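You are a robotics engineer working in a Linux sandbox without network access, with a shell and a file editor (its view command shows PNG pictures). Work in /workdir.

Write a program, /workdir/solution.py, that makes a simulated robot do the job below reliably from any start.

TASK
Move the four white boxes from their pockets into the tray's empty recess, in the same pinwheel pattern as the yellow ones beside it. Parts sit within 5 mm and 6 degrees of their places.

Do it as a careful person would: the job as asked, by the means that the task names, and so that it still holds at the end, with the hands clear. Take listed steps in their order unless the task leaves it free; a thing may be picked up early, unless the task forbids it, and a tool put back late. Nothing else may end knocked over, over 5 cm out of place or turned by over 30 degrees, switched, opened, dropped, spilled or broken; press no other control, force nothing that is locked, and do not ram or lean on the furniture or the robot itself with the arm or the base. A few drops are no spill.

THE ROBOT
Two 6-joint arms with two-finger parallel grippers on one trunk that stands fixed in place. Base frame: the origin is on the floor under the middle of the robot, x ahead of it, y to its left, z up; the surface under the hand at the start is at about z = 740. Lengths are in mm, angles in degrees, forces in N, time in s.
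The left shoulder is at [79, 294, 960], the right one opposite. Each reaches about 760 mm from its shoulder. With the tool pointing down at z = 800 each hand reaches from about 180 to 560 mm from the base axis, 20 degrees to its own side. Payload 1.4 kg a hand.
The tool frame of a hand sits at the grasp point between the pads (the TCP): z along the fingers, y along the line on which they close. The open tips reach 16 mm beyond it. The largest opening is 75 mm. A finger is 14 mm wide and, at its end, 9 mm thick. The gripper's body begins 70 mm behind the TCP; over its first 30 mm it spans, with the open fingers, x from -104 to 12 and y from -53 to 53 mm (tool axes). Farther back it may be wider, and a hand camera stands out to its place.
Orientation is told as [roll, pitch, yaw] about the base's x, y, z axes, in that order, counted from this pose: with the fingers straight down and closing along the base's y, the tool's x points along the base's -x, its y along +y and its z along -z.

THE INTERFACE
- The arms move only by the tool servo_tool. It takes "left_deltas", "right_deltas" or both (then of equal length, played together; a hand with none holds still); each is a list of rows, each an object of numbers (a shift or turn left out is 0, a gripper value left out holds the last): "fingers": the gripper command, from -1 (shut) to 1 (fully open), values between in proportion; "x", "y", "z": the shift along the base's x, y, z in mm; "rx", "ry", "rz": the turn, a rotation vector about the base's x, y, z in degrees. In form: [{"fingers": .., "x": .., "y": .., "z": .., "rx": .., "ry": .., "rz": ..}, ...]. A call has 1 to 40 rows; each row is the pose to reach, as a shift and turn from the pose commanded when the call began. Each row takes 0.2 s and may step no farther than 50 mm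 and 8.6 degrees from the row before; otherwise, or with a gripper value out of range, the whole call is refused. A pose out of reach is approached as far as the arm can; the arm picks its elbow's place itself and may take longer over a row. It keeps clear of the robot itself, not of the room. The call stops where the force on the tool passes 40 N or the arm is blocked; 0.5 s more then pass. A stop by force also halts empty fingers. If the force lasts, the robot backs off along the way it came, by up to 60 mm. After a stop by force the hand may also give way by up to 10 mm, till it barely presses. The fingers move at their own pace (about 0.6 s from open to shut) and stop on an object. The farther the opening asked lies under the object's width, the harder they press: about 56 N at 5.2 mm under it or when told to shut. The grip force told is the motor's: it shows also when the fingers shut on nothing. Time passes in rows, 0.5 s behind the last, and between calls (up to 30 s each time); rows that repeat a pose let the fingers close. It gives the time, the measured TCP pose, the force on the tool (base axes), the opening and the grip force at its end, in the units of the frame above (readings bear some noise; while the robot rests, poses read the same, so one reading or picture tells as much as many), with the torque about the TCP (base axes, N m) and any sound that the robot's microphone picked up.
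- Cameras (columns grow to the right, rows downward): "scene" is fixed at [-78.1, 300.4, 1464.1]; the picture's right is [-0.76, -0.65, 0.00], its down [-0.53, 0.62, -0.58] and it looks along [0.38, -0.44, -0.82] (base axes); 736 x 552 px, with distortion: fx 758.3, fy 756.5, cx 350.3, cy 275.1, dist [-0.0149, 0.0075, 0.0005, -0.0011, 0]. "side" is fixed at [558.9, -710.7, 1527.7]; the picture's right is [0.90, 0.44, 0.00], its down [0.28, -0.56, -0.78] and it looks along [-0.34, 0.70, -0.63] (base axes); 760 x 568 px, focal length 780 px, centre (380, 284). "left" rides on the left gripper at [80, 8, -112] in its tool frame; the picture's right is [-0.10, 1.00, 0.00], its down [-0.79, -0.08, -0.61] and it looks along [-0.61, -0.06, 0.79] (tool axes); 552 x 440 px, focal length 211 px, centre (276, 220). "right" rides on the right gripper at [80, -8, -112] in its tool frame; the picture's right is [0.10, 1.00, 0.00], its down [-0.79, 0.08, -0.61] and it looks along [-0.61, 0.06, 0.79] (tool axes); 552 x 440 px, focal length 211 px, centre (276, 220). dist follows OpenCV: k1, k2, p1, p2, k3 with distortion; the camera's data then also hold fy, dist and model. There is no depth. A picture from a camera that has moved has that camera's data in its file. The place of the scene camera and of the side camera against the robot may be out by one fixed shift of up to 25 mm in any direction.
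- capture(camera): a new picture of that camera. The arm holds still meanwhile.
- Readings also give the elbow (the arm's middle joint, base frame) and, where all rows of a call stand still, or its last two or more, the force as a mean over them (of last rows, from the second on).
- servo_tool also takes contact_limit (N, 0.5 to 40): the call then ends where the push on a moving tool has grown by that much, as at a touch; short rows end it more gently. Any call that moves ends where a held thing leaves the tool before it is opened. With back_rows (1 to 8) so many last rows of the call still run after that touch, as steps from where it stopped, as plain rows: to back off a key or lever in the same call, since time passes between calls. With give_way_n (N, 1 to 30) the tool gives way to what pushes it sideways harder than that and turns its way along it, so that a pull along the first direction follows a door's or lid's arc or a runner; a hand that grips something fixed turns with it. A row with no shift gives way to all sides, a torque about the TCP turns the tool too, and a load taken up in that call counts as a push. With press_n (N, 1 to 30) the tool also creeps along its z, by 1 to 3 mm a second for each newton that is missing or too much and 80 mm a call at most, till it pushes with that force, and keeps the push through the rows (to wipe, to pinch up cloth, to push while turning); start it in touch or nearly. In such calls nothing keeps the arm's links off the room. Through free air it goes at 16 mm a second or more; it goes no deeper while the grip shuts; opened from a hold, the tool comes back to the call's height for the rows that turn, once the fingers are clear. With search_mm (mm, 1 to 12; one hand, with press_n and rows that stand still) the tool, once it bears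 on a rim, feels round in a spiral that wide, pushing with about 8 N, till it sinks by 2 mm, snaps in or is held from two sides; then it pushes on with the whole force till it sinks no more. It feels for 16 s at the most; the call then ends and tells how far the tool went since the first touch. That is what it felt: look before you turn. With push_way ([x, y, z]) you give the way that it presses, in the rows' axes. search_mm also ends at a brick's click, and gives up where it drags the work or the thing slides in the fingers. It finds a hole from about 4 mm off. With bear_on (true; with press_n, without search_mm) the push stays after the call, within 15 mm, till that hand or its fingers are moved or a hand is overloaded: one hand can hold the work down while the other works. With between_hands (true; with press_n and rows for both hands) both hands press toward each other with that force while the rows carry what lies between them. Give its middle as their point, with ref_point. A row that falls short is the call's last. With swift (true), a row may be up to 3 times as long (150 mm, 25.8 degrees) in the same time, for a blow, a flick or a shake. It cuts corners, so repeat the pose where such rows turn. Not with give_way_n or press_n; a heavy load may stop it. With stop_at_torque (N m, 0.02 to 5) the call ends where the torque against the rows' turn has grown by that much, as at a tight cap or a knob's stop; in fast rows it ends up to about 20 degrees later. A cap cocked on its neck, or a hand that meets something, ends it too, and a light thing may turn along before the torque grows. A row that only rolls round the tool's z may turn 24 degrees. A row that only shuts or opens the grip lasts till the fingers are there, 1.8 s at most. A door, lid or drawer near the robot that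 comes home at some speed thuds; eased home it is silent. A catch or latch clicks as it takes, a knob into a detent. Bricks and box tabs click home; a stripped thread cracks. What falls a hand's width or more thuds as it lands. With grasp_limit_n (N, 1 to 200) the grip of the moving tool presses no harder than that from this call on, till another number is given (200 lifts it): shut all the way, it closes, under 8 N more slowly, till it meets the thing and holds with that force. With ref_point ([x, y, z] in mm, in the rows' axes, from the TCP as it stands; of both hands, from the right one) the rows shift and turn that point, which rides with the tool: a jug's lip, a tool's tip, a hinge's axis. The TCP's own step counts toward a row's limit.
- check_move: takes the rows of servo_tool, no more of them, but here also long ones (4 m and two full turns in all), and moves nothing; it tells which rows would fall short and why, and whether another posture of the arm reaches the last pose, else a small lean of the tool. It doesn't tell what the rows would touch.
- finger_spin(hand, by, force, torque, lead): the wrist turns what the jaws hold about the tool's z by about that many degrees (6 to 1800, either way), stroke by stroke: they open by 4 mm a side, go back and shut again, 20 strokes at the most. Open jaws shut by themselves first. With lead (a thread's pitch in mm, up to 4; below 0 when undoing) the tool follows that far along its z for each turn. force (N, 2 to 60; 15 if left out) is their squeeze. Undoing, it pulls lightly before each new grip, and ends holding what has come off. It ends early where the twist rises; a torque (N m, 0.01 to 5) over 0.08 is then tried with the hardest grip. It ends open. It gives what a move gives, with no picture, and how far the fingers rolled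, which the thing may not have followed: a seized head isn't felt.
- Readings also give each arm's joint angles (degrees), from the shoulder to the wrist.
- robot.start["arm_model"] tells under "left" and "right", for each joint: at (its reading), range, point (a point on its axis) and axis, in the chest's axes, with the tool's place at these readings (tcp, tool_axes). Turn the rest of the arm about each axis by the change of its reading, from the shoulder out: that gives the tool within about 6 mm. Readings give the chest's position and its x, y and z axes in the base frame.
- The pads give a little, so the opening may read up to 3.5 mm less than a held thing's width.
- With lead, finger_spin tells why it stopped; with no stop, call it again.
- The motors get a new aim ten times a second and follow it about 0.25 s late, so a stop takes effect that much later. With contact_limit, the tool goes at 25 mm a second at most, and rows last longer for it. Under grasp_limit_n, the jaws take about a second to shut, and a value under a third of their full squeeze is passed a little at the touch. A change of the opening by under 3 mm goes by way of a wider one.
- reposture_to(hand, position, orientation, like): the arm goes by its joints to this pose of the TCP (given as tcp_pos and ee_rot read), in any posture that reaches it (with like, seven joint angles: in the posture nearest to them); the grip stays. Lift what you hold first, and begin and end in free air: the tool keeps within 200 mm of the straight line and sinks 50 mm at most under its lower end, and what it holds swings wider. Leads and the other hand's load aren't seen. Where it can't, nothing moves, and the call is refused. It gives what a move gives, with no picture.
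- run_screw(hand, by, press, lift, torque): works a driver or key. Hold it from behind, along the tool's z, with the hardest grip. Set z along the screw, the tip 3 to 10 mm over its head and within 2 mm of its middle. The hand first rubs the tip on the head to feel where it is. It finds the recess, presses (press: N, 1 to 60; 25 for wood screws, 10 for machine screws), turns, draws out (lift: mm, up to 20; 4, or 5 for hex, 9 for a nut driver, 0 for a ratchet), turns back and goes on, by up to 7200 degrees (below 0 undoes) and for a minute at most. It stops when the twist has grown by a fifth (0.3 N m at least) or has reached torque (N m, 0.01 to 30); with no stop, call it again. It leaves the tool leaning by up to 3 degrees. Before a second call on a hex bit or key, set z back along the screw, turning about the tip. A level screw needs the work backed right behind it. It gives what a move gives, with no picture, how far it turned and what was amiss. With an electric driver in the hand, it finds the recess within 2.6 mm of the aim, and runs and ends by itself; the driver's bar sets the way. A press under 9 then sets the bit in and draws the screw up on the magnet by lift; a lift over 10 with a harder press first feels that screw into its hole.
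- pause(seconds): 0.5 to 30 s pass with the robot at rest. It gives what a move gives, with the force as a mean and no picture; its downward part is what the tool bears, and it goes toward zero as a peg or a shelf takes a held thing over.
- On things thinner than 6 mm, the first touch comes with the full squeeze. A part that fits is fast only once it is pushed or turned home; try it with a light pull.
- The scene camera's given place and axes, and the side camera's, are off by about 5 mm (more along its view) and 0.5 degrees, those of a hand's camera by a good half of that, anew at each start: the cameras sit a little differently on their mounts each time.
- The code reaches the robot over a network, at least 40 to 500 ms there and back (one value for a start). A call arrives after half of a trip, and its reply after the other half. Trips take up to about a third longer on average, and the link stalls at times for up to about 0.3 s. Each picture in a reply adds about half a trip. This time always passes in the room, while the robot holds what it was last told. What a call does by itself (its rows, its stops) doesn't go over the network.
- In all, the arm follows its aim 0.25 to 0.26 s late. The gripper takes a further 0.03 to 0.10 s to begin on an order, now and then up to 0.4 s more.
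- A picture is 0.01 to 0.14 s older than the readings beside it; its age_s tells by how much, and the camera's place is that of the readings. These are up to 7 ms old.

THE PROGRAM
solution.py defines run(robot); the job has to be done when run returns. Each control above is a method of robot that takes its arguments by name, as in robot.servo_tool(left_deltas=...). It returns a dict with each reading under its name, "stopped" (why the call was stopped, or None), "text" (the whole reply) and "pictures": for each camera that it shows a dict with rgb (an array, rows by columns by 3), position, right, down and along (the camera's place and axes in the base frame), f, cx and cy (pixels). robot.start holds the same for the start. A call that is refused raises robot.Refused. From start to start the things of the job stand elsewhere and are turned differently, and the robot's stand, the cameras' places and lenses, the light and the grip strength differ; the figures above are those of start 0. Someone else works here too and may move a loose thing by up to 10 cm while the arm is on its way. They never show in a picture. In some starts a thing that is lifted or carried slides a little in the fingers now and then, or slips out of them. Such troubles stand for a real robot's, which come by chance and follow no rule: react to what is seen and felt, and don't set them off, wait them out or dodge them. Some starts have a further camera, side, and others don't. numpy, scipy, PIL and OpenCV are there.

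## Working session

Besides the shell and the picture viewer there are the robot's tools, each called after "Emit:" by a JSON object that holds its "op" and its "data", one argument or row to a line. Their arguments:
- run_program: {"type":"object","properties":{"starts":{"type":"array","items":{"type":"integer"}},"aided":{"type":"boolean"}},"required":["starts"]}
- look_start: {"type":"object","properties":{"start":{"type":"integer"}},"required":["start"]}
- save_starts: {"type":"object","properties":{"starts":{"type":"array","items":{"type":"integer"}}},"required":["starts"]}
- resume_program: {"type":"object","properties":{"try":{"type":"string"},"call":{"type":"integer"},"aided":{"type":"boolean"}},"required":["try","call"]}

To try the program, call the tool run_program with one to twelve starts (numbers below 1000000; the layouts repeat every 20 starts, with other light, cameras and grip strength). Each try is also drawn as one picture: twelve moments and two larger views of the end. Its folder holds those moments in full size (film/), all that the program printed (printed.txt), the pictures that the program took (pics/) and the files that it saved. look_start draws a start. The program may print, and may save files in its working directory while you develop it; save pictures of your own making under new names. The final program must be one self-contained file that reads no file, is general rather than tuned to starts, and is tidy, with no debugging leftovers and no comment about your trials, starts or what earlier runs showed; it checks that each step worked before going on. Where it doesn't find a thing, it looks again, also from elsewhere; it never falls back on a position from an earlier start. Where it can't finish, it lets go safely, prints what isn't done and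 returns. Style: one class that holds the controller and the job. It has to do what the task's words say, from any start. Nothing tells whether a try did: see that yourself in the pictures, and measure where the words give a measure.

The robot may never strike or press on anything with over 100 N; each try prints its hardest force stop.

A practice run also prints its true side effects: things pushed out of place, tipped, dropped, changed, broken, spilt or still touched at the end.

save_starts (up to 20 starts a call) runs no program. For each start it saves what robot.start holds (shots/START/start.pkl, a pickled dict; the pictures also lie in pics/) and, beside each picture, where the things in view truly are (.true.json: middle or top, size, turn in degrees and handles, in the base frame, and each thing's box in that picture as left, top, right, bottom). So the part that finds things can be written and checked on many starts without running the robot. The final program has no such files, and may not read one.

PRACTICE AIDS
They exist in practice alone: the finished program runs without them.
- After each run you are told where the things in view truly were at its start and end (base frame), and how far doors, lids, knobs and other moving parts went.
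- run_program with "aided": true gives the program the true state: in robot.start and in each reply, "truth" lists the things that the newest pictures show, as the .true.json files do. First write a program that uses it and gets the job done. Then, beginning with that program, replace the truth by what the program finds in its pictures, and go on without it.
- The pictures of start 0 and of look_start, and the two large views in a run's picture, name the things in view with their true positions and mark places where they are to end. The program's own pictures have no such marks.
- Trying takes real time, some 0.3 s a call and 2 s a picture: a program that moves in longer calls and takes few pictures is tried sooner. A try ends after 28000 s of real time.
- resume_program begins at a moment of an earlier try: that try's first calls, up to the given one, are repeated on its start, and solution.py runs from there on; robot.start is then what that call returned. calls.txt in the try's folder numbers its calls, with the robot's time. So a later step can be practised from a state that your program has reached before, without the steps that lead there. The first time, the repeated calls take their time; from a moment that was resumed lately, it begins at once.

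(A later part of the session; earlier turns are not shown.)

View /workdir/runs/008_start1/film.png

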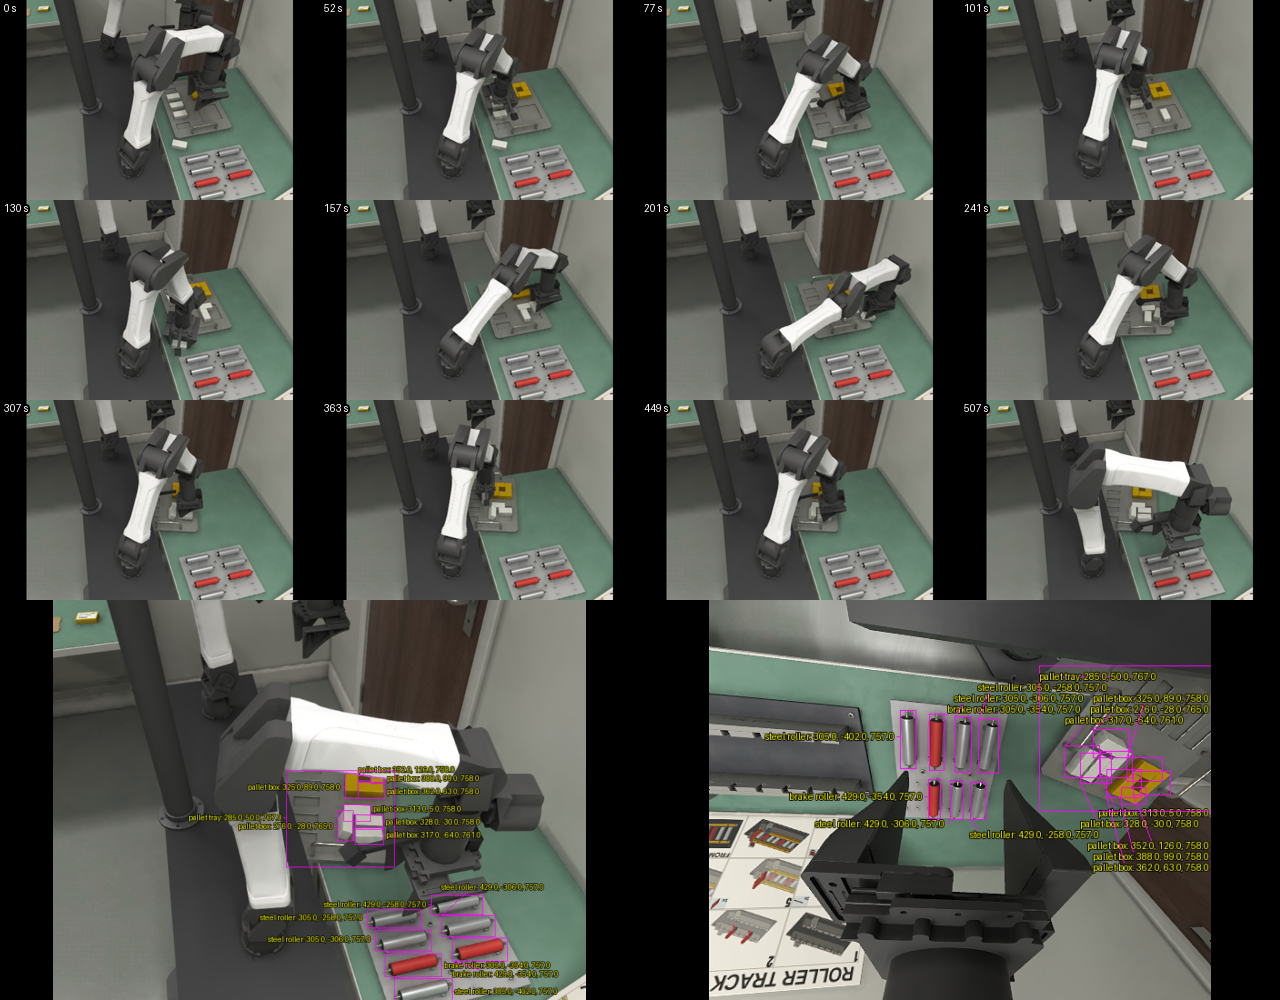

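```bash
cd /workdir/runs/008_start1; awk '$1>=106 && $1<=119' trace.txt | cut -c1-200; for s in 1 2 3 6 7 9; do echo == $s; grep -E -A3 "PLACE" ../008_start$s/trace.txt | grep held | cut -c1-200 | head -5;  grep " plan " ../008_start$s/trace.txt | sed 's/.*grip//' ; done; cd /workdir/dev; python3 ov.py 008_start1 116 119 145 147
```

```text
106 look 0.91 129 tool [ 74.8 -56.0 62.9 -1.0 -6.7 0.3] err [-1.5 -7.5 -1.6 -2.0 2.6 -1.0]
106 box [ 83.7 -54.7 18.2 1.2 0.1 -90.2] 0.97 60 true [ 83 -54 18] -1.0 0
106 box [ 30.1 -80.3 18.2 -0.9 -0.2 90.3] 0.98 61 true [ 30 -80 18] 180.0 0
106 box [ 44.5 -37.9 17.4 -0.6 -0.5 -0.4] 0.70 42 true [ 39 -38 18] -90.0 0
106 SURVEY
106 PLAN
106 plan right box [-71.5 53.1 18.1 0.1 -0.2 0.2] slot [ 69.2 -93.0 18.0 0.0 0.0 180.0] grip [ 19.3 -0.0 14.0 0.0 0.0 180.0] 28.0 5.0 0.9s
106 PICK
107 mv r 3 [0 0 0 0 0 0] -> [ 75.7 -56.0 65.4 -1.0 -6.7 0.3] F [ 0.1 -0.2 0.5] op 44.8  t 171.6
108 mv r 11 [-165.9 110.0 4.6 1.0 6.7 -0.1] -> [-89.4 54.6 71.6 0.2 -0.5 0.2] F [ 1.1 0.5 -0.1] op 44.8  t 174.4
109 look 0.89 202 tool [-83.2 50.1 71.5 -1.2 -1.6 0.3] err [ 4.7 -12.0 -1.7 -3.4 1.4 -1.1]
109 box [ -72.2 52.2 18.0 0.6 1.2 -179.6] 1.00 80 true [-72 52 18] -90.0 0
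110 mv r 5 [ -8.3 2.1 -18.6 1.2 1.6 0.1] -> [-90.1 52.7 58.5 0.3 -0.3 0.1] F [ 0.0 -1.0 0.6] op 44.8  t 178.9
111 look 0.80 160 tool [-88.5 52.3 59.0 0.3 -0.1 -0.2] err [ 6.3 -12.5 -1.2 -3.4 1.6 -1.4]
111 box [-71.3 52.1 18.2 0.4 1.0 179.9] 0.95 76 true [-72 52 18] -90.0 0
112 look 0.80 161 tool [-88.4 52.3 59.0 0.3 -0.1 -0.2] err [ 6.4 -12.4 -1.2 -3.4 1.6 -1.4]
112 box [-71.3 52.1 18.2 0.3 1.0 179.9] 0.95 76 true [-72 52 18] -90.0 0
113 mv r 6 [ -2.2 -0.1 -26.8 -0.3 0.1 0.1] -> [-89.4 52.2 30.9 0.2 0.0 -0.2] F [ 0.5 -0.2 0.3] op 44.8  t 181.4
114 look 0.77 134 tool [-89.2 51.8 30.9 0.2 0.1 -0.2] err [ 6.6 -12.9 -1.2 -3.4 1.7 -1.4]
114 box [-70.9 52.0 18.3 0.3 1.2 179.9] 0.90 72 true [-72 52 18] -90.0 0
115 mv r 3 [0 0 0 0 0 0] -> [-89.4 51.9 30.5 0.1 0.3 -0.2] F [ 0.0 -0.4 0.7] op 26.6  t 183.2
116 look 0.77 140 tool [-89.8 52.2 30.7 0.0 0.3 -0.2] err [ 6.2 -12.6 -1.0 -3.5 1.7 -1.4]
116 NOBOX [-70.9 52.0 18.3 0.3 1.2 179.9] 0.77 17 true [-72 52 19] -90.0 0
117 mv r 5 [ 0.0 0.0 20.0 0.0 0.0 0.0] -> [-92.2 49.3 42.5 -0.5 0.6 -0.3] F [ 0.2 -0.5 -1.0] op 26.6  t 185.1
117 PLACE
118 mv r 13 [ 150.1 -151.9 28.3 0.5 0.9 0.3] -> [ 52.7 -96.6 83.2 1.0 2.4 -0.1] F [-1.4 0.9 1.5] op 26.6  t 188.6
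119 look 0.87 141 tool [ 43.7 -88.0 86.3 2.8 3.7 0.1] err [-2.8 -4.0 2.1 -1.8 3.0 -1.3]
119 held [ 61.8 -87.5 72.8 -2.8 -2.2 180.0] 0.52 29 [0.0 0.0 0.0 0.0 0.0 0.0] strain [ 4.0 -3.4 -12.1] true [ 56 -86 57] -91.0 41
== 1
 20 held [ 26.0 -68.2 66.2 -0.7 5.4 90.7] 1.00 74 [ 0.5 -0.7 -0.4 -0.0 0.9 -0.0] strain [-1.3 -2.1 -0.6] true [ 24 -69 67] -179.0 5
 49 held [ 39.0 -23.4 62.8 -0.1 0.3 0.0] 1.00 75 [ 0.0 -0.2 0.4 -1.1 0.0 -0.1] strain [-0.9 -1.9 0.0] true [ 39 -24 62] -90.0 1
 74 held [ 92.1 -52.6 54.5 -0.5 -4.1 -89.4] 0.96 79 [-0.3 -1.0 -4.6 -0.1 2.1 0.0] strain [0.7 1.3 0.8] true [ 91 -52 55] 0.0 4
119 held [ 61.8 -87.5 72.8 -2.8 -2.2 180.0] 0.52 29 [0.0 0.0 0.0 0.0 0.0 0.0] strain [ 4.0 -3.4 -12.1] true [ 56 -86 57] -91.0 41
235 held [ 69.2 -96.3 64.2 3.4 3.7 -178.2] 0.76 32 [ 0.1 0.6 0.5 0.0 -0.3 -0.0] strain [ 2.3 -1.0 -2.8] true [-56 -74 64] -107.0 5
 [ 0.0 4.2 15.3 0.0 -15.0 -90.0] 56.0 0.0 4.3s
 [ -0.0 -4.2 15.3 0.0 -15.0 90.0] 56.0 0.0 2.4s
 [ -0.0 -4.2 15.0 0.0 -10.0 90.0] 56.0 0.4 1.9s
 [ 19.3 -0.0 14.0 0.0 0.0 180.0] 28.0 5.0 0.9s
 [ 18.5 -0.0 15.3 0.0 -15.0 180.0] 28.0 1.7 1.0s
 [ -4.2 0.0 15.3 0.0 -15.0 0.0] 28.0 17.1 2.7s
== 2
 16 held [ 28.9 -80.0 62.7 -3.4 1.6 89.2] 0.96 71 [ 0.2 0.1 -0.4 -0.0 -0.5 0.0] strain [5.1 0.5 0.5] true [ 28 -80 62] 0.0 3
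112 held [ 89.8 -55.1 63.8 1.8 0.2 -89.9] 1.00 71 [ 0.2 0.1 -0.5 0.0 -0.9 -0.0] strain [-0.9 1.3 -0.2] true [ 89 -55 64] 0.0 0
166 held [ 73.1 -95.5 67.1 3.1 2.7 -179.3] 0.87 40 [ 0.3 -1.0 0.3 0.0 -0.3 0.0] strain [ 2.3 -0.2 3.4] true [ 74 -95 66] -89.0 3
 [ 0.0 4.2 15.3 0.0 -15.0 -90.0] 56.0 0.0 3.5s
 [ 0.0 4.3 15.1 0.0 10.0 -90.0] 56.0 4.6 2.2s
 [ 0.0 4.2 15.3 0.0 -15.0 -90.0] 56.0 8.0 9.8s
 [ 10.1 0.0 15.3 0.0 -15.0 0.0] 28.0 1.4 2.9s
 [ -0.0 -4.2 15.3 0.0 -15.0 90.0] 56.0 0.0 1.8s
 [ 0.0 3.1 15.5 0.0 15.0 -90.0] 56.0 16.9 2.7s
 [ 18.5 -0.0 15.4 0.0 -20.0 180.0] 28.0 2.1 0.9s
== 3
 22 held [ 33.5 -68.0 62.6 1.3 -3.1 89.9] 1.00 59 [-0.5 -0.2 -0.0 1.4 -0.0 -0.0] strain [ 1.2 -1.5 1.6] true [ 33 -69 63] 0.0 2
 50 held [ 43.7 -23.9 60.6 -1.0 0.0 -0.2] 0.97 73 [-0.2 -0.2 0.6 -1.4 0.2 -0.2] strain [-0.5 -2.8 -3.2] true [ 43 -24 60] -90.0 2
 90 held [ 87.1 -48.1 60.4 0.5 -1.5 -88.9] 1.00 76 [ 3.0 0.4 -3.3 -0.0 0.3 0.0] strain [-3.2 -2.6 -5.9] true [ 84 -49 62] -179.0 2
139 held [ 72.9 -98.6 65.6 -1.2 0.8 179.4] 0.98 40 [ 0.1 -0.4 -0.2 -0.0 0.0 0.0] strain [ 1.4 0.8 -2.4] true [ 72 -98 66] -91.0 2
 [ -4.2 0.0 15.3 0.0 -15.0 0.0] 28.0 0.0 4.4s
 [ -0.0 -4.2 15.3 0.0 -15.0 90.0] 56.0 0.0 2.3s
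 [ -0.0 -4.2 15.4 0.0 -20.0 90.0] 56.0 0.3 2.0s
 [ 18.5 -0.0 15.4 0.0 -20.0 180.0] 28.0 1.6 1.0s
== 6
 16 held [ 31.5 -68.8 62.5 -2.5 0.8 90.1] 0.89 67 [ 0.2 0.1 -0.7 0.0 0.5 -0.0] strain [ 1.3 -1.5 0.3] true [ 29 -69 63] -180.0 3
 42 held [ 42.4 -22.4 64.2 -0.3 -1.0 -0.1] 0.78 49 [-0.1 -0.4 0.1 0.0 0.1 0.0] strain [0.7 0.6 0.5] true [ 42 -23 64] -90.0 0
 70 held [ 42.2 -34.1 61.1 -0.3 -0.3 0.4] 0.75 45 [ 0.2 -0.3 0.2 -0.1 -0.4 0.0] strain [0.7 2.6 6.9] true [ 42 -35 61] -89.0 0
102 held [ 92.8 -46.7 58.4 0.8 0.3 -90.3] 0.93 67 [ 0.1 0.4 0.6 0.1 -0.4 -0.0] strain [-0.6 -2.0 3.1] true [ 92 -47 58] 179.0 1
151 held [ 76.5 -100.0 64.7 -0.3 -2.4 179.7] 0.91 41 [-0.1 0.0 -1.7 0.0 2.8 0.0] strain [-2.4 -0.4 -9.9] true [ 74 -99 65] -90.0 4
 [ 0.0 4.2 15.4 0.0 -20.0 -90.0] 56.0 0.3 4.2s
 [ 9.6 0.0 15.4 0.0 -30.0 0.0] 28.0 2.6 2.3s
 [ 9.2 0.0 15.1 0.0 -35.0 0.0] 28.0 3.0 2.7s
 [ -0.0 -5.1 15.1 0.0 -35.0 90.0] 56.0 1.3 1.7s
 [ 18.6 -0.0 15.5 0.0 -25.0 180.0] 28.0 2.1 1.1s
== 7
 16 held [ 32.4 -73.3 62.6 -0.2 -3.8 89.8] 0.94 64 [0.2 0.3 0.8 0.0 1.7 0.1] strain [-0.1 1.9 -4.3] true [ 31 -73 63] 0.0 4
 37 held [ 42.7 -24.6 62.0 -2.0 -4.4 -0.1] 0.97 62 [ 0.3 -0.5 -0.8 -2.2 0.0 -0.3] strain [ 1.5 -3.2 1.3] true [ 43 -26 63] 90.0 5
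 66 held [ 89.8 -51.0 60.6 0.9 3.9 -89.2] 1.00 75 [ 0.4 -0.2 0.3 -0.0 1.7 0.1] strain [4.0 0.0 0.1] true [ 89 -51 61] -180.0 4
105 held [ 83.0 -100.7 64.2 0.9 1.2 180.0] 0.89 33 [ 0.5 -0.6 1.2 -0.0 0.4 0.0] strain [ 1.3 -2.3 0.7] true [ 83 -102 65] -90.0 1
 [ 0.0 4.5 14.5 0.0 -5.0 -90.0] 56.0 0.6 3.1s
 [-0.0 -4.3 15.1 0.0 10.0 90.0] 56.0 2.2 1.9s
 [ -0.0 -4.2 15.3 0.0 -15.0 90.0] 56.0 0.0 1.8s
 [ 19.3 -0.0 14.0 0.0 0.0 180.0] 28.0 5.0 1.0s
== 9
 16 held [ 26.9 -73.4 62.3 -2.3 2.0 89.0] 0.75 30 [-0.7 0.3 -1.6 0.4 -0.0 -0.1] strain [ 2.0 -0.8 1.2] true [ 28 -74 65] 179.0 3
 38 held [ 48.3 -27.8 63.5 -3.3 -6.0 0.2] 1.00 69 [ 0.1 -0.4 -1.2 -2.2 -0.0 -0.2] strain [-0.8 -1.2 2.6] true [ 48 -29 65] 90.0 7
 77 held [ 89.6 -50.4 63.3 4.5 4.6 -89.0] 0.90 63 [ 0.1 -0.0 0.6 0.0 0.2 -0.0] strain [ 1.2 -0.3 -3.9] true [ 89 -51 63] -179.0 7
106 held [ 81.7 -100.6 61.7 1.1 1.4 179.6] 0.97 28 [ 0.2 -0.1 0.6 0.0 -0.4 0.0] strain [ 0.8 -3.7 -0.2] true [ 81 -100 62] -91.0 1
 [-11.1 0.0 15.5 0.0 15.0 0.0] 28.0 2.2 2.8s
 [-0.0 -4.3 15.1 0.0 10.0 90.0] 56.0 2.1 2.5s
 [ -0.0 -4.2 15.3 0.0 -15.0 90.0] 56.0 0.0 1.9s
 [ 19.3 -0.0 14.0 0.0 0.0 180.0] 28.0 5.0 0.8s
```

View /tmp/ov.png

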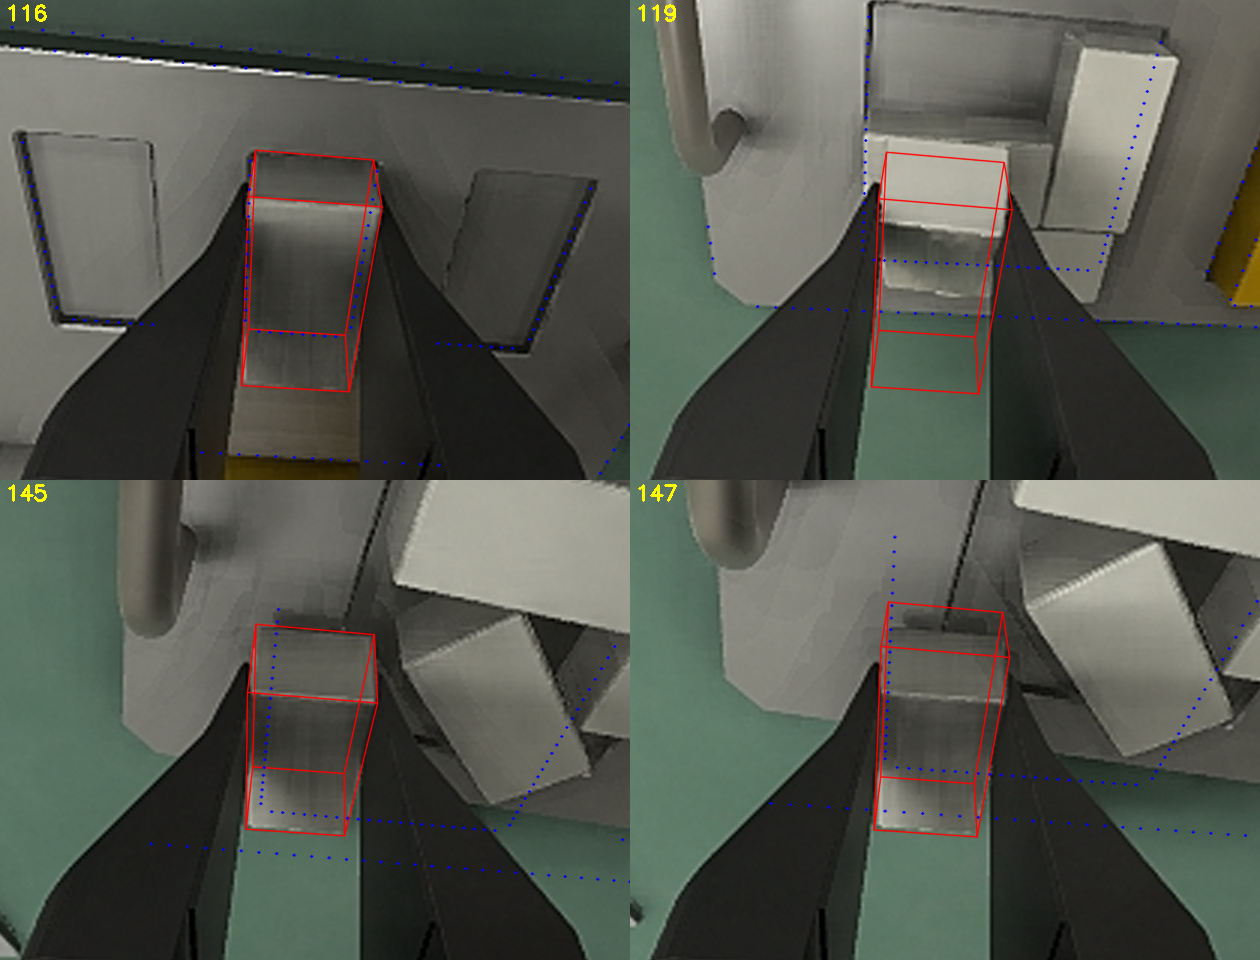

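```bash
cd /workdir/runs; grep -v -E " look| mv " 008_start2/trace.txt | awk '$1>=25 && $1<=165' | cut -c1-190; echo; grep -v -E " look| mv " 008_start6/trace.txt | awk '$1>=40 && $1<=70' | cut -c1-190
```

```text
 27 box [ 31.8 -76.6 18.8 -1.8 0.6 90.1] 1.00 80 true [ 31 -76 18] 1.0 0
 27 SURVEY
 27 PLAN
 27 plan left box [-157.5 -24.2 10.7 0.1 -0.0 92.8] slot [ 40.8 -35.5 18.0 0.0 0.0 0.0] grip [ 0.0 4.3 15.1 0.0 10.0 -90.0] 56.0 4.6 2.2s
 27 PICK
 29 box [-157.3 -24.2 12.0 -0.1 -0.1 92.9] 1.00 84 true [-158 -24 11] 3.0 0
 31 box [-157.2 -24.2 12.1 -0.1 -0.0 92.9] 0.99 83 true [-158 -24 11] 3.0 0
 32 box [-157.2 -24.3 12.1 -0.1 -0.0 93.0] 0.99 83 true [-158 -24 11] 3.0 0
 34 NOBOX [-157.2 -24.3 12.1 -0.1 -0.0 93.0] 0.00 0 true [-158 -24 11] 3.0 0
 34 SETBACK the box is not where it was
 34 RECOVER
 34 LET_GO
 36 SURVEY
 39 new [-157.2 -24.3 11.1 -0.0 -0.1 92.6] 1.00 84 true [-158 -24 11] 3.0 0
 39 PLAN
 39 plan left box [-71.4 52.5 18.2 0.1 -0.2 0.6] STAGE [-16.0 -65.0 23.0 0.0 0.0 90.0] grip [ 0.0 4.2 15.3 0.0 -15.0 -90.0] 56.0 8.0 9.8s
 39 PICK
 41 box [-72.6 50.4 17.6 -0.6 -0.1 0.7] 0.89 71 true [-72 52 18] -90.0 0
 43 box [-72.6 51.0 18.1 -0.8 -0.0 -0.3] 0.81 65 true [-72 52 18] -90.0 0
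 44 box [-72.6 51.2 18.2 -0.7 -0.0 -0.4] 0.82 66 true [-72 52 18] -90.0 0
 46 box [-72.5 51.6 18.2 -0.1 -0.0 0.6] 0.78 62 true [-72 52 18] -90.0 0
 48 box [-73.1 51.2 17.9 -1.1 -0.3 0.5] 0.96 48 true [-73 52 19] -90.0 0
 49 SET_DOWN
 51 held [-12.9 -65.4 63.1 -4.0 1.5 89.7] 0.92 68 [ 0.2 0.3 0.0 0.0 -0.8 -0.0] strain [-1.1 -2.5 0.1] true [-14 -65 63] 1.0 3
 53 held [-16.6 -67.9 48.3 0.2 -0.1 89.9] 0.96 71 [ 0.3 -0.1 -0.8 -0.0 -0.1 0.0] strain [-0.2 1.4 -0.5] true [-18 -68 49] 1.0 1
 55 held [-15.0 -66.1 48.3 0.3 -0.2 90.0] 0.96 71 [ 0.3 0.0 -1.1 -0.0 -0.0 0.0] strain [-1.0 1.1 0.6] true [-17 -66 48] 1.0 2
 57 held [-16.7 -65.3 32.8 0.1 0.0 90.1] 0.95 70 [ 0.1 0.2 -0.4 0.0 -0.1 -0.0] strain [ 0.5 0.4 -1.1] true [-18 -65 33] 1.0 1
 59 held [-14.8 -65.7 22.3 0.2 0.2 90.1] 0.92 69 [ 0.5 0.4 -0.6 -0.0 0.1 0.0] strain [-0.3 1.2 -2.7] true [-17 -66 22] 1.0 1
 59 RELEASE
 62 box [-16.1 -66.2 22.6 -1.3 -0.1 91.0] 0.95 80 true [-17 -66 22] 1.0 0
 62 box [ 32.4 -76.7 18.6 -1.1 0.2 90.8] 1.00 79 true [ 31 -76 18] 1.0 0
 62 SURVEY
 62 PLAN
 62 plan left box [ -98.1 -209.0 11.2 -0.3 0.1 64.1] slot [ 40.8 -35.5 18.0 0.0 0.0 0.0] grip [ 10.1 0.0 15.3 0.0 -15.0 0.0] 28.0 1.4 2.9s
 62 PICK
 65 box [-103.2 -210.6 12.3 0.5 -0.8 -116.9] 0.96 81 true [ -99 -208 11] 154.0 0
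 67 box [-102.9 -210.7 12.8 0.3 -1.2 -116.8] 0.93 78 true [ -99 -208 11] 154.0 0
 68 box [-103.0 -210.8 12.7 0.1 -1.1 -116.9] 0.92 77 true [ -99 -208 11] 154.0 0
 70 box [-102.0 -209.7 13.3 -0.2 -0.5 -116.6] 0.94 79 true [ -99 -208 11] 154.0 0
 72 box [-101.9 -210.4 13.0 0.3 -1.1 -116.9] 0.86 72 true [ -99 -208 11] 154.0 0
 74 box [-101.8 -210.3 12.8 0.3 -1.0 -116.9] 0.86 72 true [ -99 -208 11] 154.0 0
 76 box [-103.2 -208.5 13.2 -0.0 -0.7 -117.4] 0.91 53 true [-100 -206 11] 153.0 1
 77 PLACE
 83 held [ 43.8 -28.4 59.1 -0.1 -1.0 0.3] 0.87 60 [-0.2 0.3 -0.9 0.0 -0.9 -0.1] strain [ 1.3 -1.4 -2.2] true [ 42 -27 61] -90.0 1
 85 held [ 41.4 -28.3 45.5 0.4 0.2 -0.3] 0.96 66 [-0.4 0.3 -0.7 -0.0 -0.9 -0.0] strain [ 3.2 -2.0 0.4] true [ 40 -27 47] -91.0 3
 87 held [ 46.0 -32.1 29.7 -0.9 -0.0 -0.2] 0.94 65 [-0.9 0.6 -1.9 -0.0 -0.9 -0.0] strain [-3.6 2.5 -2.6] true [ 44 -31 32] -91.0 2
 89 held [ 44.4 -34.2 29.6 -0.1 0.4 0.2] 0.94 63 [-0.4 0.5 -0.8 -0.0 -0.7 -0.0] strain [-2.3 0.4 -1.0] true [ 43 -33 31] -90.0 2
 91 held [ 43.9 -36.7 29.9 -0.4 0.5 -0.3] 0.91 59 [-0.6 0.7 -0.4 -0.0 -0.5 -0.1] strain [-2.8 0.8 -0.8] true [ 43 -37 31] -90.0 2
 93 held [ 45.3 -37.1 17.7 -0.2 -0.5 -0.2] 0.89 32 [-0.1 0.8 -0.7 0.0 -1.0 -0.1] strain [-3.4 0.9 -3.2] true [ 43 -38 19] -90.0 2
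 93 RELEASE
 97 box [ 44.5 -36.8 18.1 0.1 0.5 -0.2] 0.93 55 true [ 43 -37 18] -90.0 0
 97 box [ 31.4 -79.7 18.6 -0.9 0.2 90.1] 0.98 59 true [ 31 -80 18] 0.0 0
 97 SURVEY
 97 PLAN
 97 plan left box [-16.1 -66.2 22.6 -1.3 -0.1 91.0] slot [ 83.8 -50.0 18.0 0.0 0.0 -90.0] grip [ -0.0 -4.2 15.3 0.0 -15.0 90.0] 56.0 0.0 1.8s
 97 PICK
100 box [-16.3 -66.0 22.8 1.0 -0.1 -89.2] 0.95 80 true [-17 -66 22] 1.0 0
102 box [-16.2 -66.0 22.7 1.3 0.3 -89.1] 0.94 79 true [-17 -66 22] 1.0 0
104 box [-16.1 -66.1 22.6 1.6 0.1 -89.1] 0.93 78 true [-17 -66 22] 1.0 0
105 box [-16.1 -66.1 22.6 1.5 0.0 -89.2] 0.92 77 true [-17 -66 22] 1.0 0
107 box [-15.9 -66.0 22.7 1.0 0.5 -89.3] 0.98 82 true [-17 -66 22] 1.0 0
109 box [-16.0 -66.6 22.9 -0.2 0.2 -88.5] 0.94 46 true [-17 -67 22] 1.0 0
110 PLACE
112 held [ 89.8 -55.1 63.8 1.8 0.2 -89.9] 1.00 71 [ 0.2 0.1 -0.5 0.0 -0.9 -0.0] strain [-0.9 1.3 -0.2] true [ 89 -55 64] 0.0 0
114 held [ 90.4 -52.6 48.8 -1.6 -0.0 -89.8] 0.92 65 [-0.6 0.1 -0.2 -0.0 0.8 0.0] strain [-0.5 1.2 -0.9] true [ 90 -52 48] 0.0 1
116 held [ 93.1 -52.5 44.1 0.3 -0.1 -90.1] 1.00 71 [ 0.1 -0.2 -0.2 0.0 -0.4 -0.0] strain [-1.3 1.7 0.9] true [ 93 -52 44] 0.0 1
118 held [ 93.7 -52.6 32.1 0.2 -0.4 -89.9] 0.95 57 [-0.0 -0.1 -0.1 -0.0 -0.1 0.0] strain [-1.5 0.4 -3.1] true [ 93 -52 32] 0.0 1
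120 held [ 83.1 -50.1 23.7 -0.9 0.2 -90.1] 0.96 51 [ 0.0 -0.3 -0.0 -0.0 0.4 0.0] strain [-2.0 -1.2 2.6] true [ 82 -50 23] 0.0 1
122 held [ 82.3 -51.8 24.1 -0.5 -0.0 -90.1] 1.00 54 [ 0.1 -0.1 0.2 -0.0 0.4 0.0] strain [-1.2 -1.3 2.5] true [ 81 -51 24] 0.0 1
124 held [ 83.0 -52.2 19.7 0.2 0.0 -89.9] 0.86 37 [ 0.1 0.2 -0.3 -0.0 0.4 0.0] strain [-1.9 -0.7 -1.7] true [ 82 -52 20] 0.0 0
126 held [ 83.3 -52.4 18.8 -0.0 -0.2 -90.0] 1.00 33 [ 0.2 0.6 0.1 0.0 0.7 -0.0] strain [-2.4 -0.0 -4.4] true [ 82 -53 19] 0.0 0
126 RELEASE
129 box [ 82.8 -53.3 18.5 1.3 -0.0 -90.0] 0.95 57 true [ 82 -53 18] 0.0 0
129 box [ 31.5 -80.6 18.3 -1.4 -0.3 90.4] 0.94 58 true [ 31 -80 18] 0.0 0
129 box [ 40.9 -38.1 17.5 -0.2 0.3 -0.2] 0.91 61 true [ 39 -38 18] -90.0 0
129 SURVEY
129 PLAN
129 plan left box [-157.2 -24.3 11.1 -0.0 -0.1 92.6] STAGE [-16.0 15.0 23.0 0.0 0.0 90.0] grip [ 0.0 3.1 15.5 0.0 15.0 -90.0] 56.0 16.9 2.7s
129 PICK
131 box [-158.7 -23.8 11.3 -0.4 -0.4 92.5] 0.95 80 true [-158 -24 11] 3.0 0
133 box [-157.9 -23.7 11.5 -0.4 -0.6 92.9] 0.98 82 true [-158 -24 11] 3.0 0
134 box [-157.6 -23.7 11.6 -0.3 -0.6 93.0] 0.98 82 true [-158 -24 11] 3.0 0
136 box [-157.6 -23.8 11.6 -0.1 -0.6 93.0] 0.99 83 true [-158 -24 11] 3.0 0
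138 box [-157.8 -24.6 11.3 -0.6 0.1 93.1] 0.97 39 true [-158 -25 11] 3.0 0
139 SET_DOWN
141 held [-16.4 15.2 64.6 -0.2 -0.2 89.8] 0.98 61 [-0.3 -0.1 -0.2 0.0 0.1 -0.1] strain [-1.2 -0.7 -1.4] true [-17 15 65] 0.0 1
143 held [-13.9 13.7 50.0 -0.4 -0.2 89.7] 1.00 62 [-0.5 -0.1 -0.1 0.0 0.1 -0.1] strain [-2.0 0.9 -0.7] true [-14 13 50] 0.0 1
145 held [-16.3 14.8 47.8 -0.1 -0.2 89.7] 1.00 62 [-0.4 0.1 0.3 0.0 -0.0 -0.0] strain [0.2 0.3 1.3] true [-17 15 48] 0.0 1
147 held [-16.2 15.5 31.9 -0.4 0.1 89.9] 0.94 58 [-0.5 -0.1 0.1 0.0 -0.3 -0.1] strain [ 0.2 -0.3 -1.1] true [-17 15 32] 0.0 1
149 held [-16.1 15.6 22.0 -0.6 -0.0 90.0] 1.00 40 [-0.2 -0.1 0.0 0.0 -0.7 -0.0] strain [ 0.6 -0.9 -2.3] true [-17 16 22] 0.0 1
149 RELEASE
152 box [-16.3 15.7 22.3 -0.4 -1.1 90.2] 0.99 83 true [-16 16 22] 0.0 0
152 box [ 31.8 -81.0 18.0 -0.0 0.1 90.3] 0.85 22 true [ 32 -80 18] 0.0 0
152 NOBOX [ 40.9 -38.1 17.5 -0.2 0.3 -0.2] 1.00 4 true [ 40 -37 18] -88.0 0
152 NOBOX [ 82.8 -53.3 18.5 1.3 -0.0 -90.0] 0.00 0 true [ 82 -53 18] 0.0 0
152 SURVEY
152 PLAN
152 plan right box [-16.3 15.7 22.3 -0.4 -1.1 90.2] slot [ 69.2 -93.0 18.0 0.0 0.0 180.0] grip [ 18.5 -0.0 15.4 0.0 -20.0 180.0] 28.0 2.1 0.9s
152 PICK
156 box [-16.0 15.9 22.6 0.4 0.6 -90.0] 1.00 75 true [-16 16 22] 0.0 0
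158 box [-16.0 16.2 22.3 -0.0 0.8 -90.3] 0.96 81 true [-16 16 22] 0.0 0
159 box [-16.1 16.9 22.4 -0.2 -0.5 -90.3] 0.99 83 true [-16 16 22] 0.0 0
161 box [-16.4 17.4 22.0 0.3 0.3 -90.5] 0.77 65 true [-16 16 22] 0.0 0
163 box [-17.1 16.2 22.7 0.2 0.2 -90.9] 0.86 30 true [-17 16 22] -1.0 0
164 PLACE

 40 PLACE
 42 held [ 42.4 -22.4 64.2 -0.3 -1.0 -0.1] 0.78 49 [-0.1 -0.4 0.1 0.0 0.1 0.0] strain [0.7 0.6 0.5] true [ 42 -23 64] -90.0 0
 44 held [ 43.1 -28.2 48.4 -0.0 0.3 -0.1] 0.81 51 [ 0.0 -0.6 0.2 -0.0 0.0 0.1] strain [ 1.2 0.4 -0.1] true [ 42 -29 49] -90.0 1
 46 held [ 43.9 -27.8 30.5 -0.0 0.2 -0.2] 0.76 48 [-0.0 -0.1 0.2 0.0 0.0 0.0] strain [-0.1 -0.1 -1.5] true [ 43 -29 31] -90.0 1
 48 held [ 41.5 -35.2 22.1 0.1 0.6 0.2] 0.91 40 [ 0.1 -0.0 0.1 -0.0 -0.0 0.0] strain [ 1.7 -1.9 6.1] true [ 40 -36 23] -89.0 2
 50 held [ 37.7 -36.5 24.0 0.2 -2.4 0.2] 0.76 51 [-2.8 -0.1 0.3 0.1 -2.9 -0.1] strain [ 2.5 -2.7 6.3] true [ 39 -37 24] -89.0 2
 52 held [ 48.6 -37.1 31.3 0.5 1.3 0.0] 0.81 47 [ 0.1 -0.5 -0.0 0.0 -0.0 0.0] strain [-0.0 -2.3 -1.0] true [ 48 -38 32] -90.0 2
 54 held [ 54.2 -36.9 18.6 0.2 -0.1 -0.3] 0.85 28 [ 0.0 -0.2 0.3 -0.0 -0.0 0.0] strain [-4.8 -3.5 -4.1] true [ 53 -38 19] -90.0 1
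 54 RELEASE
 58 box [ 55.4 -37.2 18.0 -0.2 -0.7 0.2] 0.79 50 true [ 54 -38 18] -90.0 0
 58 box [ 28.7 -80.1 18.3 -0.9 0.5 89.8] 0.96 70 true [ 28 -80 18] 180.0 0
 58 SURVEY
 58 PLAN
 58 plan right box [ 55.4 -37.2 18.0 -0.2 -0.7 0.2] slot [ 40.8 -35.5 18.0 0.0 0.0 0.0] grip [ 9.2 0.0 15.1 0.0 -35.0 0.0] 28.0 3.0 2.7s
 58 PICK
 60 box [ 55.3 -37.0 18.3 -0.2 -1.4 -0.3] 0.97 64 true [ 54 -38 18] -90.0 0
 62 box [ 55.5 -37.1 18.4 -0.6 -1.6 -0.1] 0.94 65 true [ 54 -38 18] -90.0 0
 63 box [ 55.3 -37.2 18.5 -0.6 -1.6 0.0] 0.91 60 true [ 54 -38 18] -90.0 0
 65 box [ 54.7 -36.8 18.5 -0.4 -0.6 -0.3] 0.80 64 true [ 54 -38 18] -90.0 0
 67 box [ 55.1 -36.2 18.1 -0.3 -0.2 0.7] 0.81 38 true [ 54 -37 19] -90.0 0
 68 PLACE
 70 held [ 42.2 -34.1 61.1 -0.3 -0.3 0.4] 0.75 45 [ 0.2 -0.3 0.2 -0.1 -0.4 0.0] strain [0.7 2.6 6.9] true [ 42 -35 61] -89.0 0
```

```bash
cd /workdir/runs; awk '$1>=45 && $1<=57' 008_start6/trace.txt | cut -c1-170; echo; awk '$1>=122' 005_start0/trace.txt | grep -E "held|SLID|SETB|plan" | cut -c1-150 | head -8; for s in 3 6 7 9; do echo == $s; grep -E "PLACE|RELEASE" 008_start$s/trace.txt | tr '\n' ' '; echo; done; awk '$1>=137 && $1<=165' 008_start3/trace.txt | grep -v " look"| cut -c1-170
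```

```text
 45 mv r 5 [ 0.1 0.3 -19.4 0.0 -0.3 0.1] -> [ 52.7 -27.7 46.4 0.1 -28.8 -0.1] F [-1.2 -0.5 -0.6] op 26.6  t 108.3
 46 look 0.82 117 tool [ 53.4 -28.2 46.4 -0.1 -28.7 -0.1] err [ 4.3 2.3 1.2 -0.1 -1.2 -3.4]
 46 held [ 43.9 -27.8 30.5 -0.0 0.2 -0.2] 0.76 48 [-0.0 -0.1 0.2 0.0 0.0 0.0] strain [-0.1 -0.1 -1.5] true [ 43 -29 31] -90.0 1
 47 mv r 3 [-0.3 -9.6 -0.5 0.0 -0.2 0.2] -> [ 51.3 -36.1 38.3 0.2 -28.4 0.1] F [ 0.4 -0.2 -0.9] op 26.6  t 110.0
 48 look 0.81 113 tool [ 50.9 -35.7 37.9 0.2 -28.3 0.1] err [ 3.9 2.7 0.8 -0.1 -1.0 -3.4]
 48 held [ 41.5 -35.2 22.1 0.1 0.6 0.2] 0.91 40 [ 0.1 -0.0 0.1 -0.0 -0.0 0.0] strain [ 1.7 -1.9 6.1] true [ 40 -36 23] -89.0 2
 49 mv r 2 [-0.2 -2.3 2.0 -0.1 -0.6 -0.2] -> [ 49.9 -37.2 39.8 0.1 -28.5 0.2] F [ 0.9 1.0 -0.7] op 26.6  t 111.4
 50 look 0.80 113 tool [ 50.0 -36.9 39.7 0.1 -28.5 0.2] err [ 4.0 3.0 0.7 -0.1 -1.0 -3.4]
 50 held [ 37.7 -36.5 24.0 0.2 -2.4 0.2] 0.76 51 [-2.8 -0.1 0.3 0.1 -2.9 -0.1] strain [ 2.5 -2.7 6.3] true [ 39 -37 24] -89.0 2
 51 mv r 2 [ 5.7 -0.0 -0.5 -0.2 2.4 -0.2] -> [ 58.3 -37.2 46.4 0.5 -27.6 -0.3] F [-2.4 0.0 -0.3] op 26.6  t 114.1
 52 look 0.83 118 tool [ 58.3 -37.2 47.3 0.6 -27.7 -0.3] err [ 4.0 3.0 1.6 -0.1 -1.1 -3.4]
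 52 held [ 48.6 -37.1 31.3 0.5 1.3 0.0] 0.81 47 [ 0.1 -0.5 -0.0 0.0 -0.0 0.0] strain [-0.0 -2.3 -1.0] true [ 48 -38 32] -90.0 2
 53 mv r 4 [ -0.4 0.1 -15.6 -0.5 -1.3 -0.0] -> [ 62.7 -35.9 34.8 0.2 -29.1 -0.3] F [0.4 0.3 2.6] op 26.6  t 115.9
 54 look 0.82 106 tool [ 63.5 -37.2 34.4 0.3 -29.0 -0.5] err [ 4.8 1.7 1.2 0.0 -1.0 -3.5]
 54 held [ 54.2 -36.9 18.6 0.2 -0.1 -0.3] 0.85 28 [ 0.0 -0.2 0.3 -0.0 -0.0 0.0] strain [-4.8 -3.5 -4.1] true [ 53 -38 19] -90.0 1
 54 RELEASE
 55 mv r 2 [ 2.8 1.5 0.0 -0.0 0.0 -0.0] -> [ 64.4 -37.4 34.5 0.1 -28.8 -0.3] F [-0.8 0.3 0.0] op 26.6  t 117.4
 56 mv r 3 [0 0 0 0 0 0] -> [ 65.0 -37.6 34.4 0.2 -28.8 -0.3] F [-1.6 -0.8 0.8] op 44.7  t 118.9
 57 mv r 7 [ 0.0 0.0 32.0 0.0 -0.0 -0.0] -> [ 63.7 -38.9 60.2 -0.2 -28.2 -0.2] F [-2.5 -0.8 0.2] op 44.7  t 120.9

134 SETBACK the box slipped out of the fingers
135 mv l 8 [ 15.9 -8.1 126.3 1.2 4.8 24.9] -> [ -50.2 -196.4 46.2 -0.1 -15.2 -24.9] F [-0.3 0.7 0.0] op 0.2 stopped in row 1 (left hand): the held thi
135 SETBACK the arm stopped: stopped in row 1 (left hand): the held thing left the tool; the commanded pose is now the measured one
138 plan left box [ -37.0 -205.2 11.3 -0.3 0.4 154.9] slot [ 69.2 -93.0 18.0 0.0 0.0 180.0] grip [ 18.5 -0.0 15.3 0.0 -15.0 180.0] 28.0 4.6 0.8s
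159 held [ 84.2 -113.0 57.8 0.7 0.7 179.8] 0.92 48 true [ 81 -113 60] -90.0 2
159 SLID [-1.5 0.0 11.8 -0.0 0.2 0.0]
161 held [ 72.8 -103.8 41.0 -0.3 -0.2 179.4] 0.91 48 true [ 71 -105 45] -90.0 3
163 held [ 73.2 -102.1 43.4 -0.3 -0.2 179.9] 0.90 47 true [ 71 -103 47] -89.0 4
== 3
 20 PLACE  32 RELEASE  48 PLACE  72 RELEASE  88 PLACE 118 RELEASE 137 PLACE 159 RELEASE 
== 6
 14 PLACE  24 RELEASE  40 PLACE  54 RELEASE  68 PLACE  84 RELEASE 100 PLACE 122 RELEASE 149 PLACE 169 RELEASE 
== 7
 14 PLACE  22 RELEASE  35 PLACE  51 RELEASE  64 PLACE  82 RELEASE 103 PLACE 119 RELEASE 
== 9
 14 PLACE  22 RELEASE  36 PLACE  62 RELEASE  75 PLACE  89 RELEASE 104 PLACE 138 RELEASE 
137 mv r 5 [ 0.0 0.0 20.0 0.0 -0.0 0.0] -> [-90.9 48.8 44.8 -1.1 -19.4 1.2] F [ 0.1 0.3 -0.2] op 26.6  t 230.3
137 PLACE
138 mv r 13 [ 148.1 -149.9 27.7 1.0 0.6 -0.8] -> [ 58.0 -101.1 79.1 0.6 -19.2 -0.5] F [ 0.3 -0.4 -0.2] op 26.6  t 234.0
139 held [ 72.9 -98.6 65.6 -1.2 0.8 179.4] 0.98 40 [ 0.1 -0.4 -0.2 -0.0 0.0 0.0] strain [ 1.4 0.8 -2.4] true [ 72 -98 66] -91.0 2
140 mv r 4 [ 3.6 -1.4 -17.4 -1.2 0.8 0.6] -> [ 55.7 -99.3 62.6 0.1 -18.4 -0.0] F [-0.7 0.4 -0.5] op 26.6  t 238.1
141 held [ 75.5 -97.1 47.4 0.0 -0.4 -179.8] 0.83 34 [ 0.1 -0.1 -0.1 0.0 -0.2 0.0] strain [ 3.0 -0.5 -2.2] true [ 73 -99 49] -90.0 3
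142 mv r 2 [ 0.7 -2.9 -2.5 0.0 -0.4 -0.2] -> [ 59.9 -99.3 61.7 0.2 -18.9 0.3] F [-0.4 0.5 -0.4] op 26.6  t 240.0
143 held [ 79.2 -97.7 47.0 -0.2 -0.1 -179.6] 0.83 34 [ 0.1 -0.1 -0.1 -0.0 0.1 0.0] strain [ 0.4 -2.0 -4.3] true [ 77 -100 48] -90.0 2
144 mv r 2 [-3.0 -2.1 -2.1 -0.2 -0.1 -0.4] -> [ 55.1 -102.2 53.9 -0.5 -18.4 0.2] F [ 0.0 -0.4 -0.2] op 26.6  t 242.0
145 held [ 74.6 -101.6 38.5 0.5 -0.4 180.0] 0.83 34 [ 0.1 -0.1 -0.0 -0.0 -0.1 0.0] strain [ 2.5 -0.7 1.3] true [ 72 -104 41] -91.0 3
146 mv r 3 [ 1.6 1.4 -9.7 0.5 -0.4 0.0] -> [ 60.9 -100.1 49.6 0.5 -19.6 -0.2] F [-0.8 0.5 -0.2] op 26.6  t 244.1
147 held [ 80.5 -99.2 35.2 -0.4 0.8 180.0] 0.95 39 [ 0.1 -0.5 -0.3 -0.0 0.1 0.0] strain [-3.6 -0.8 -6.1] true [ 77 -101 38] -91.0 1
148 mv r 3 [-4.0 -0.7 -5.9 -0.4 0.8 0.0] -> [ 56.4 -101.2 41.7 -0.1 -19.0 -0.0] F [ 0.8 -0.7 -0.4] op 26.6  t 246.2
149 held [ 75.8 -101.2 27.3 0.1 -0.3 179.9] 0.93 25 [-0.1 -0.7 -0.1 -0.0 0.5 0.1] strain [-2.8 -0.1 -4.1] true [ 72 -104 30] -91.0 2
150 mv r 4 [-8.6 10.1 -0.1 0.1 -0.3 0.1] -> [ 51.3 -93.3 38.9 -0.3 -19.2 -0.1] F [ 1.2 -0.1 -0.5] op 26.6  t 248.5
151 held [ 71.3 -94.0 23.8 0.4 -0.0 179.6] 1.00 19 [ 0.0 0.0 0.2 -0.0 0.4 -0.0] strain [-5.8 2.0 -1.3] true [ 68 -98 26] -91.0 2
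152 mv r 2 [-4.0 2.8 0.2 0.4 -0.0 0.4] -> [ 51.7 -91.8 38.1 -0.1 -19.9 -0.2] F [ 1.6 -0.6 -1.8] op 26.6  t 250.4
153 held [ 71.0 -91.6 23.5 0.1 0.5 179.6] 1.00 19 [ 0.0 -0.0 -0.4 -0.0 0.5 0.0] strain [-9.2 1.9 -1.2] true [ 68 -95 26] -91.0 1
154 mv r 3 [-2.7 -0.1 -7.8 0.1 0.5 0.4] -> [ 51.4 -91.6 33.6 0.4 -20.3 -0.3] F [ 1.9 -0.8 -0.2] op 26.6  t 252.5
155 held [ 70.8 -90.7 19.5 -0.4 1.4 179.7] 1.00 9 [-0.0 0.0 -0.2 -0.0 0.0 0.0] strain [-11.4 1.1 -4.6] true [ 67 -94 23] -91.0 1
156 mv r 2 [-2.2 0.0 -3.5 -0.4 1.4 0.3] -> [ 51.4 -91.4 33.5 -0.0 -19.5 -0.1] F [ 1.1 -1.1 -1.1] op 26.6  t 254.4
157 held [ 70.8 -90.6 19.3 -0.0 0.7 179.9] 1.00 9 [-0.0 0.0 -0.0 -0.0 0.0 0.0] strain [-13.4 0.8 -7.9] true [ 67 -94 23] -90.0 1
158 mv r 2 [-2.4 -0.0 -3.5 -0.0 0.7 0.1] -> [ 51.8 -91.3 33.4 0.1 -19.4 -0.1] F [0.2 0.3 1.5] op 26.6  t 256.3
159 held [ 71.0 -90.4 19.0 -0.2 0.6 179.9] 1.00 9 [-0.0 0.0 -0.2 -0.0 0.0 0.0] strain [-15.9 0.6 -11.3] true [ 67 -94 23] -90.0 1
159 RELEASE
160 mv r 4 [13.9 -0.0 3.3 0.0 -0.0 -0.0] -> [ 54.4 -91.6 32.1 -0.6 -16.9 0.2] F [0.3 0.1 0.8] op 26.6  t 258.6
161 mv r 3 [0 0 0 0 0 0] -> [ 52.9 -90.7 30.9 -0.2 -16.3 0.3] F [-0.6 0.0 0.0] op 44.7  t 260.3
162 mv r 7 [ 0.0 0.0 32.0 -0.0 -0.0 0.0] -> [ 50.4 -92.0 55.8 -0.6 -15.8 0.5] F [ 0.3 -0.1 0.5] op 44.7  t 262.5
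163 box [ 70.3 -90.1 17.3 0.1 0.1 179.4] 0.95 38 true [ 69 -92 18] -90.0 0
163 box [ 26.5 -77.2 16.6 -2.1 0.9 89.3] 1.00 68 true [ 25 -79 18] 0.0 0
163 box [ 39.1 -35.4 18.0 0.7 -0.2 1.6] 0.86 66 true [ 39 -36 18] -90.0 0
163 box [ 83.4 -48.6 18.2 0.2 0.3 -89.9] 1.00 29 true [ 83 -50 18] 180.0 0
163 SURVEY
163 INSPECT
164 mv r 6 [ 6.6 26.0 54.3 0.2 5.6 -0.9] -> [ 58.0 -64.5 116.3 0.0 -10.9 -0.1] F [-1.1 -1.4 -0.7] op 44.7  t 265.4
165 mv r 3 [0 0 0 0 0 0] -> [ 58.0 -64.0 116.8 0.0 -10.6 -0.1] F [ 0.0 -0.8 -0.6] op 74.4  t 267.1
```

```bash
cd /workdir/dev; awk '$1>=139 && $1<=163' ../runs/008_start3/trace.txt | grep " look"| cut -c1-170; python3 ov.py 008_start3 153 full; python3 -c "
import cv2; im=cv2.imread('/tmp/ov.png'); print(im.shape)"; cat t10.py t6.py
```

```text
139 look 0.77 89 tool [ 53.7 -99.2 80.1 1.2 -19.6 -1.1] err [-6.2 -9.6 -0.8 -1.7 0.1 3.3]
141 look 0.77 78 tool [ 56.5 -98.0 62.2 -0.0 -18.3 0.2] err [-5.3 -8.3 -1.2 -1.8 0.2 3.5]
143 look 0.80 78 tool [ 60.2 -98.7 61.5 0.2 -18.8 0.3] err [-5.0 -7.7 -1.4 -1.8 0.2 3.6]
145 look 0.91 67 tool [ 55.7 -102.3 53.2 -0.5 -18.3 0.1] err [-4.5 -7.8 -2.1 -1.8 0.2 3.5]
147 look 0.92 65 tool [ 61.3 -99.8 49.6 0.5 -19.7 -0.2] err [-4.1 -7.5 -2.1 -1.8 0.2 3.5]
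149 look 0.94 65 tool [ 56.9 -101.3 41.8 -0.1 -19.0 -0.2] err [-3.6 -7.6 -2.0 -1.8 0.2 3.4]
151 look 0.86 65 tool [ 52.3 -94.7 38.0 -0.4 -19.2 -0.2] err [-2.6 -9.0 -2.9 -1.9 0.2 3.3]
153 look 0.81 65 tool [ 51.9 -92.3 38.0 -0.1 -19.8 -0.3] err [-2.4 -9.6 -3.0 -1.8 0.2 3.1]
155 look 0.78 61 tool [ 51.5 -91.7 33.7 0.5 -20.3 -0.4] err [-2.2 -9.6 -2.9 -1.8 0.3 3.1]
157 look 0.78 63 tool [ 51.7 -91.5 33.5 0.0 -19.5 -0.1] err [-1.9 -9.7 -2.9 -1.7 0.3 3.0]
159 look 0.78 63 tool [ 51.9 -91.3 33.5 0.2 -19.4 -0.2] err [-1.8 -9.8 -2.8 -1.7 0.3 3.0]
163 look 0.81 102 tool [ 48.4 -90.3 55.7 -0.3 -15.6 0.9] err [-3.8 -8.1 -2.9 -1.4 0.5 3.5]
(880, 1104, 3)
from ov import *
from collections import defaultdict
R=defaultdict(list)
for run in sys.argv[1:]:
    P,log=load(run)
    for i,(n,kw,r) in enumerate(log):
        if 'dbg' not in r: continue
        v=view_of(P,log,i); P.boxes=[SimpleNamespace(pose=p,half=h) for p,h,_ in r['dbg']['boxes']]
        fit=P.fit_tray(v,v.tray,(2.9,2))
        if fit.share<0.55 or fit.count<90: continue
        T=fit.pose; f=P.profiles(v,T,P.tray_edges(inverse(T)[:3,3]),3); off,cl=P.matches(f,3)
        e=f.edges; depth=carried(T,e[:,:3])[:,2]
        for k in range(len(e)):
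            p=e[k,:3]; where='outer' if max(abs(p[0])-119,abs(p[1])-159)>0 else 'pocket' if p[0]<-30 else 'recess' if p[1]<0 else 'yellow'
            side=f'{e[k,6]:+.0f}{e[k,7]:+.0f}'
            R[where,int(e[k,9]),round(p[2],1),side].append(off[k]*depth[k]/v.focal if cl[k] else np.nan)
for k in sorted(R):
    a=np.array(R[k]); g=a[~np.isnan(a)]
    if len(g)>60: print(k,len(a),f'clear {len(g)/len(a):.2f}',np.percentile(g,(15,50,85)))
"""replay tray fits: multi-start; residual per class"""
from ov import *
import time
def boxes_from_truth(P,log,i):
    P.boxes=[SimpleNamespace(pose=shift(*w)@turn(z=t['yaw']+90),half=BOX_HALF,t=t) for w,t in truth(log,i) if not(w[0]>0 and w[1]>15 and w[2]<19)]
res={}
for run in sys.argv[1:]:
    P,log=load(run); out={}
    for i,(n,kw,r) in enumerate(log):
        if 'dbg' not in r: continue
        v=view_of(P,log,i); boxes_from_truth(P,log,i); t=time.time()
        f=P.fit_tray(v,v.tray,(25,5),SCATTER); t=time.time()-t
        f0=P.fit_tray(v,v.tray,(2.9,5))
        out[i]=f.pose
        d=gap(inverse(v.mount@f.pose),inverse(v.mount@v.tray))
        if i%3==0: print(i,f'{f.share:.2f} {f.count} | {f0.share:.2f} {f0.count}',d,f'{t:.1f}s')
    pickle.dump(out,open(f'/tmp/{run}.tray','wb'))
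```

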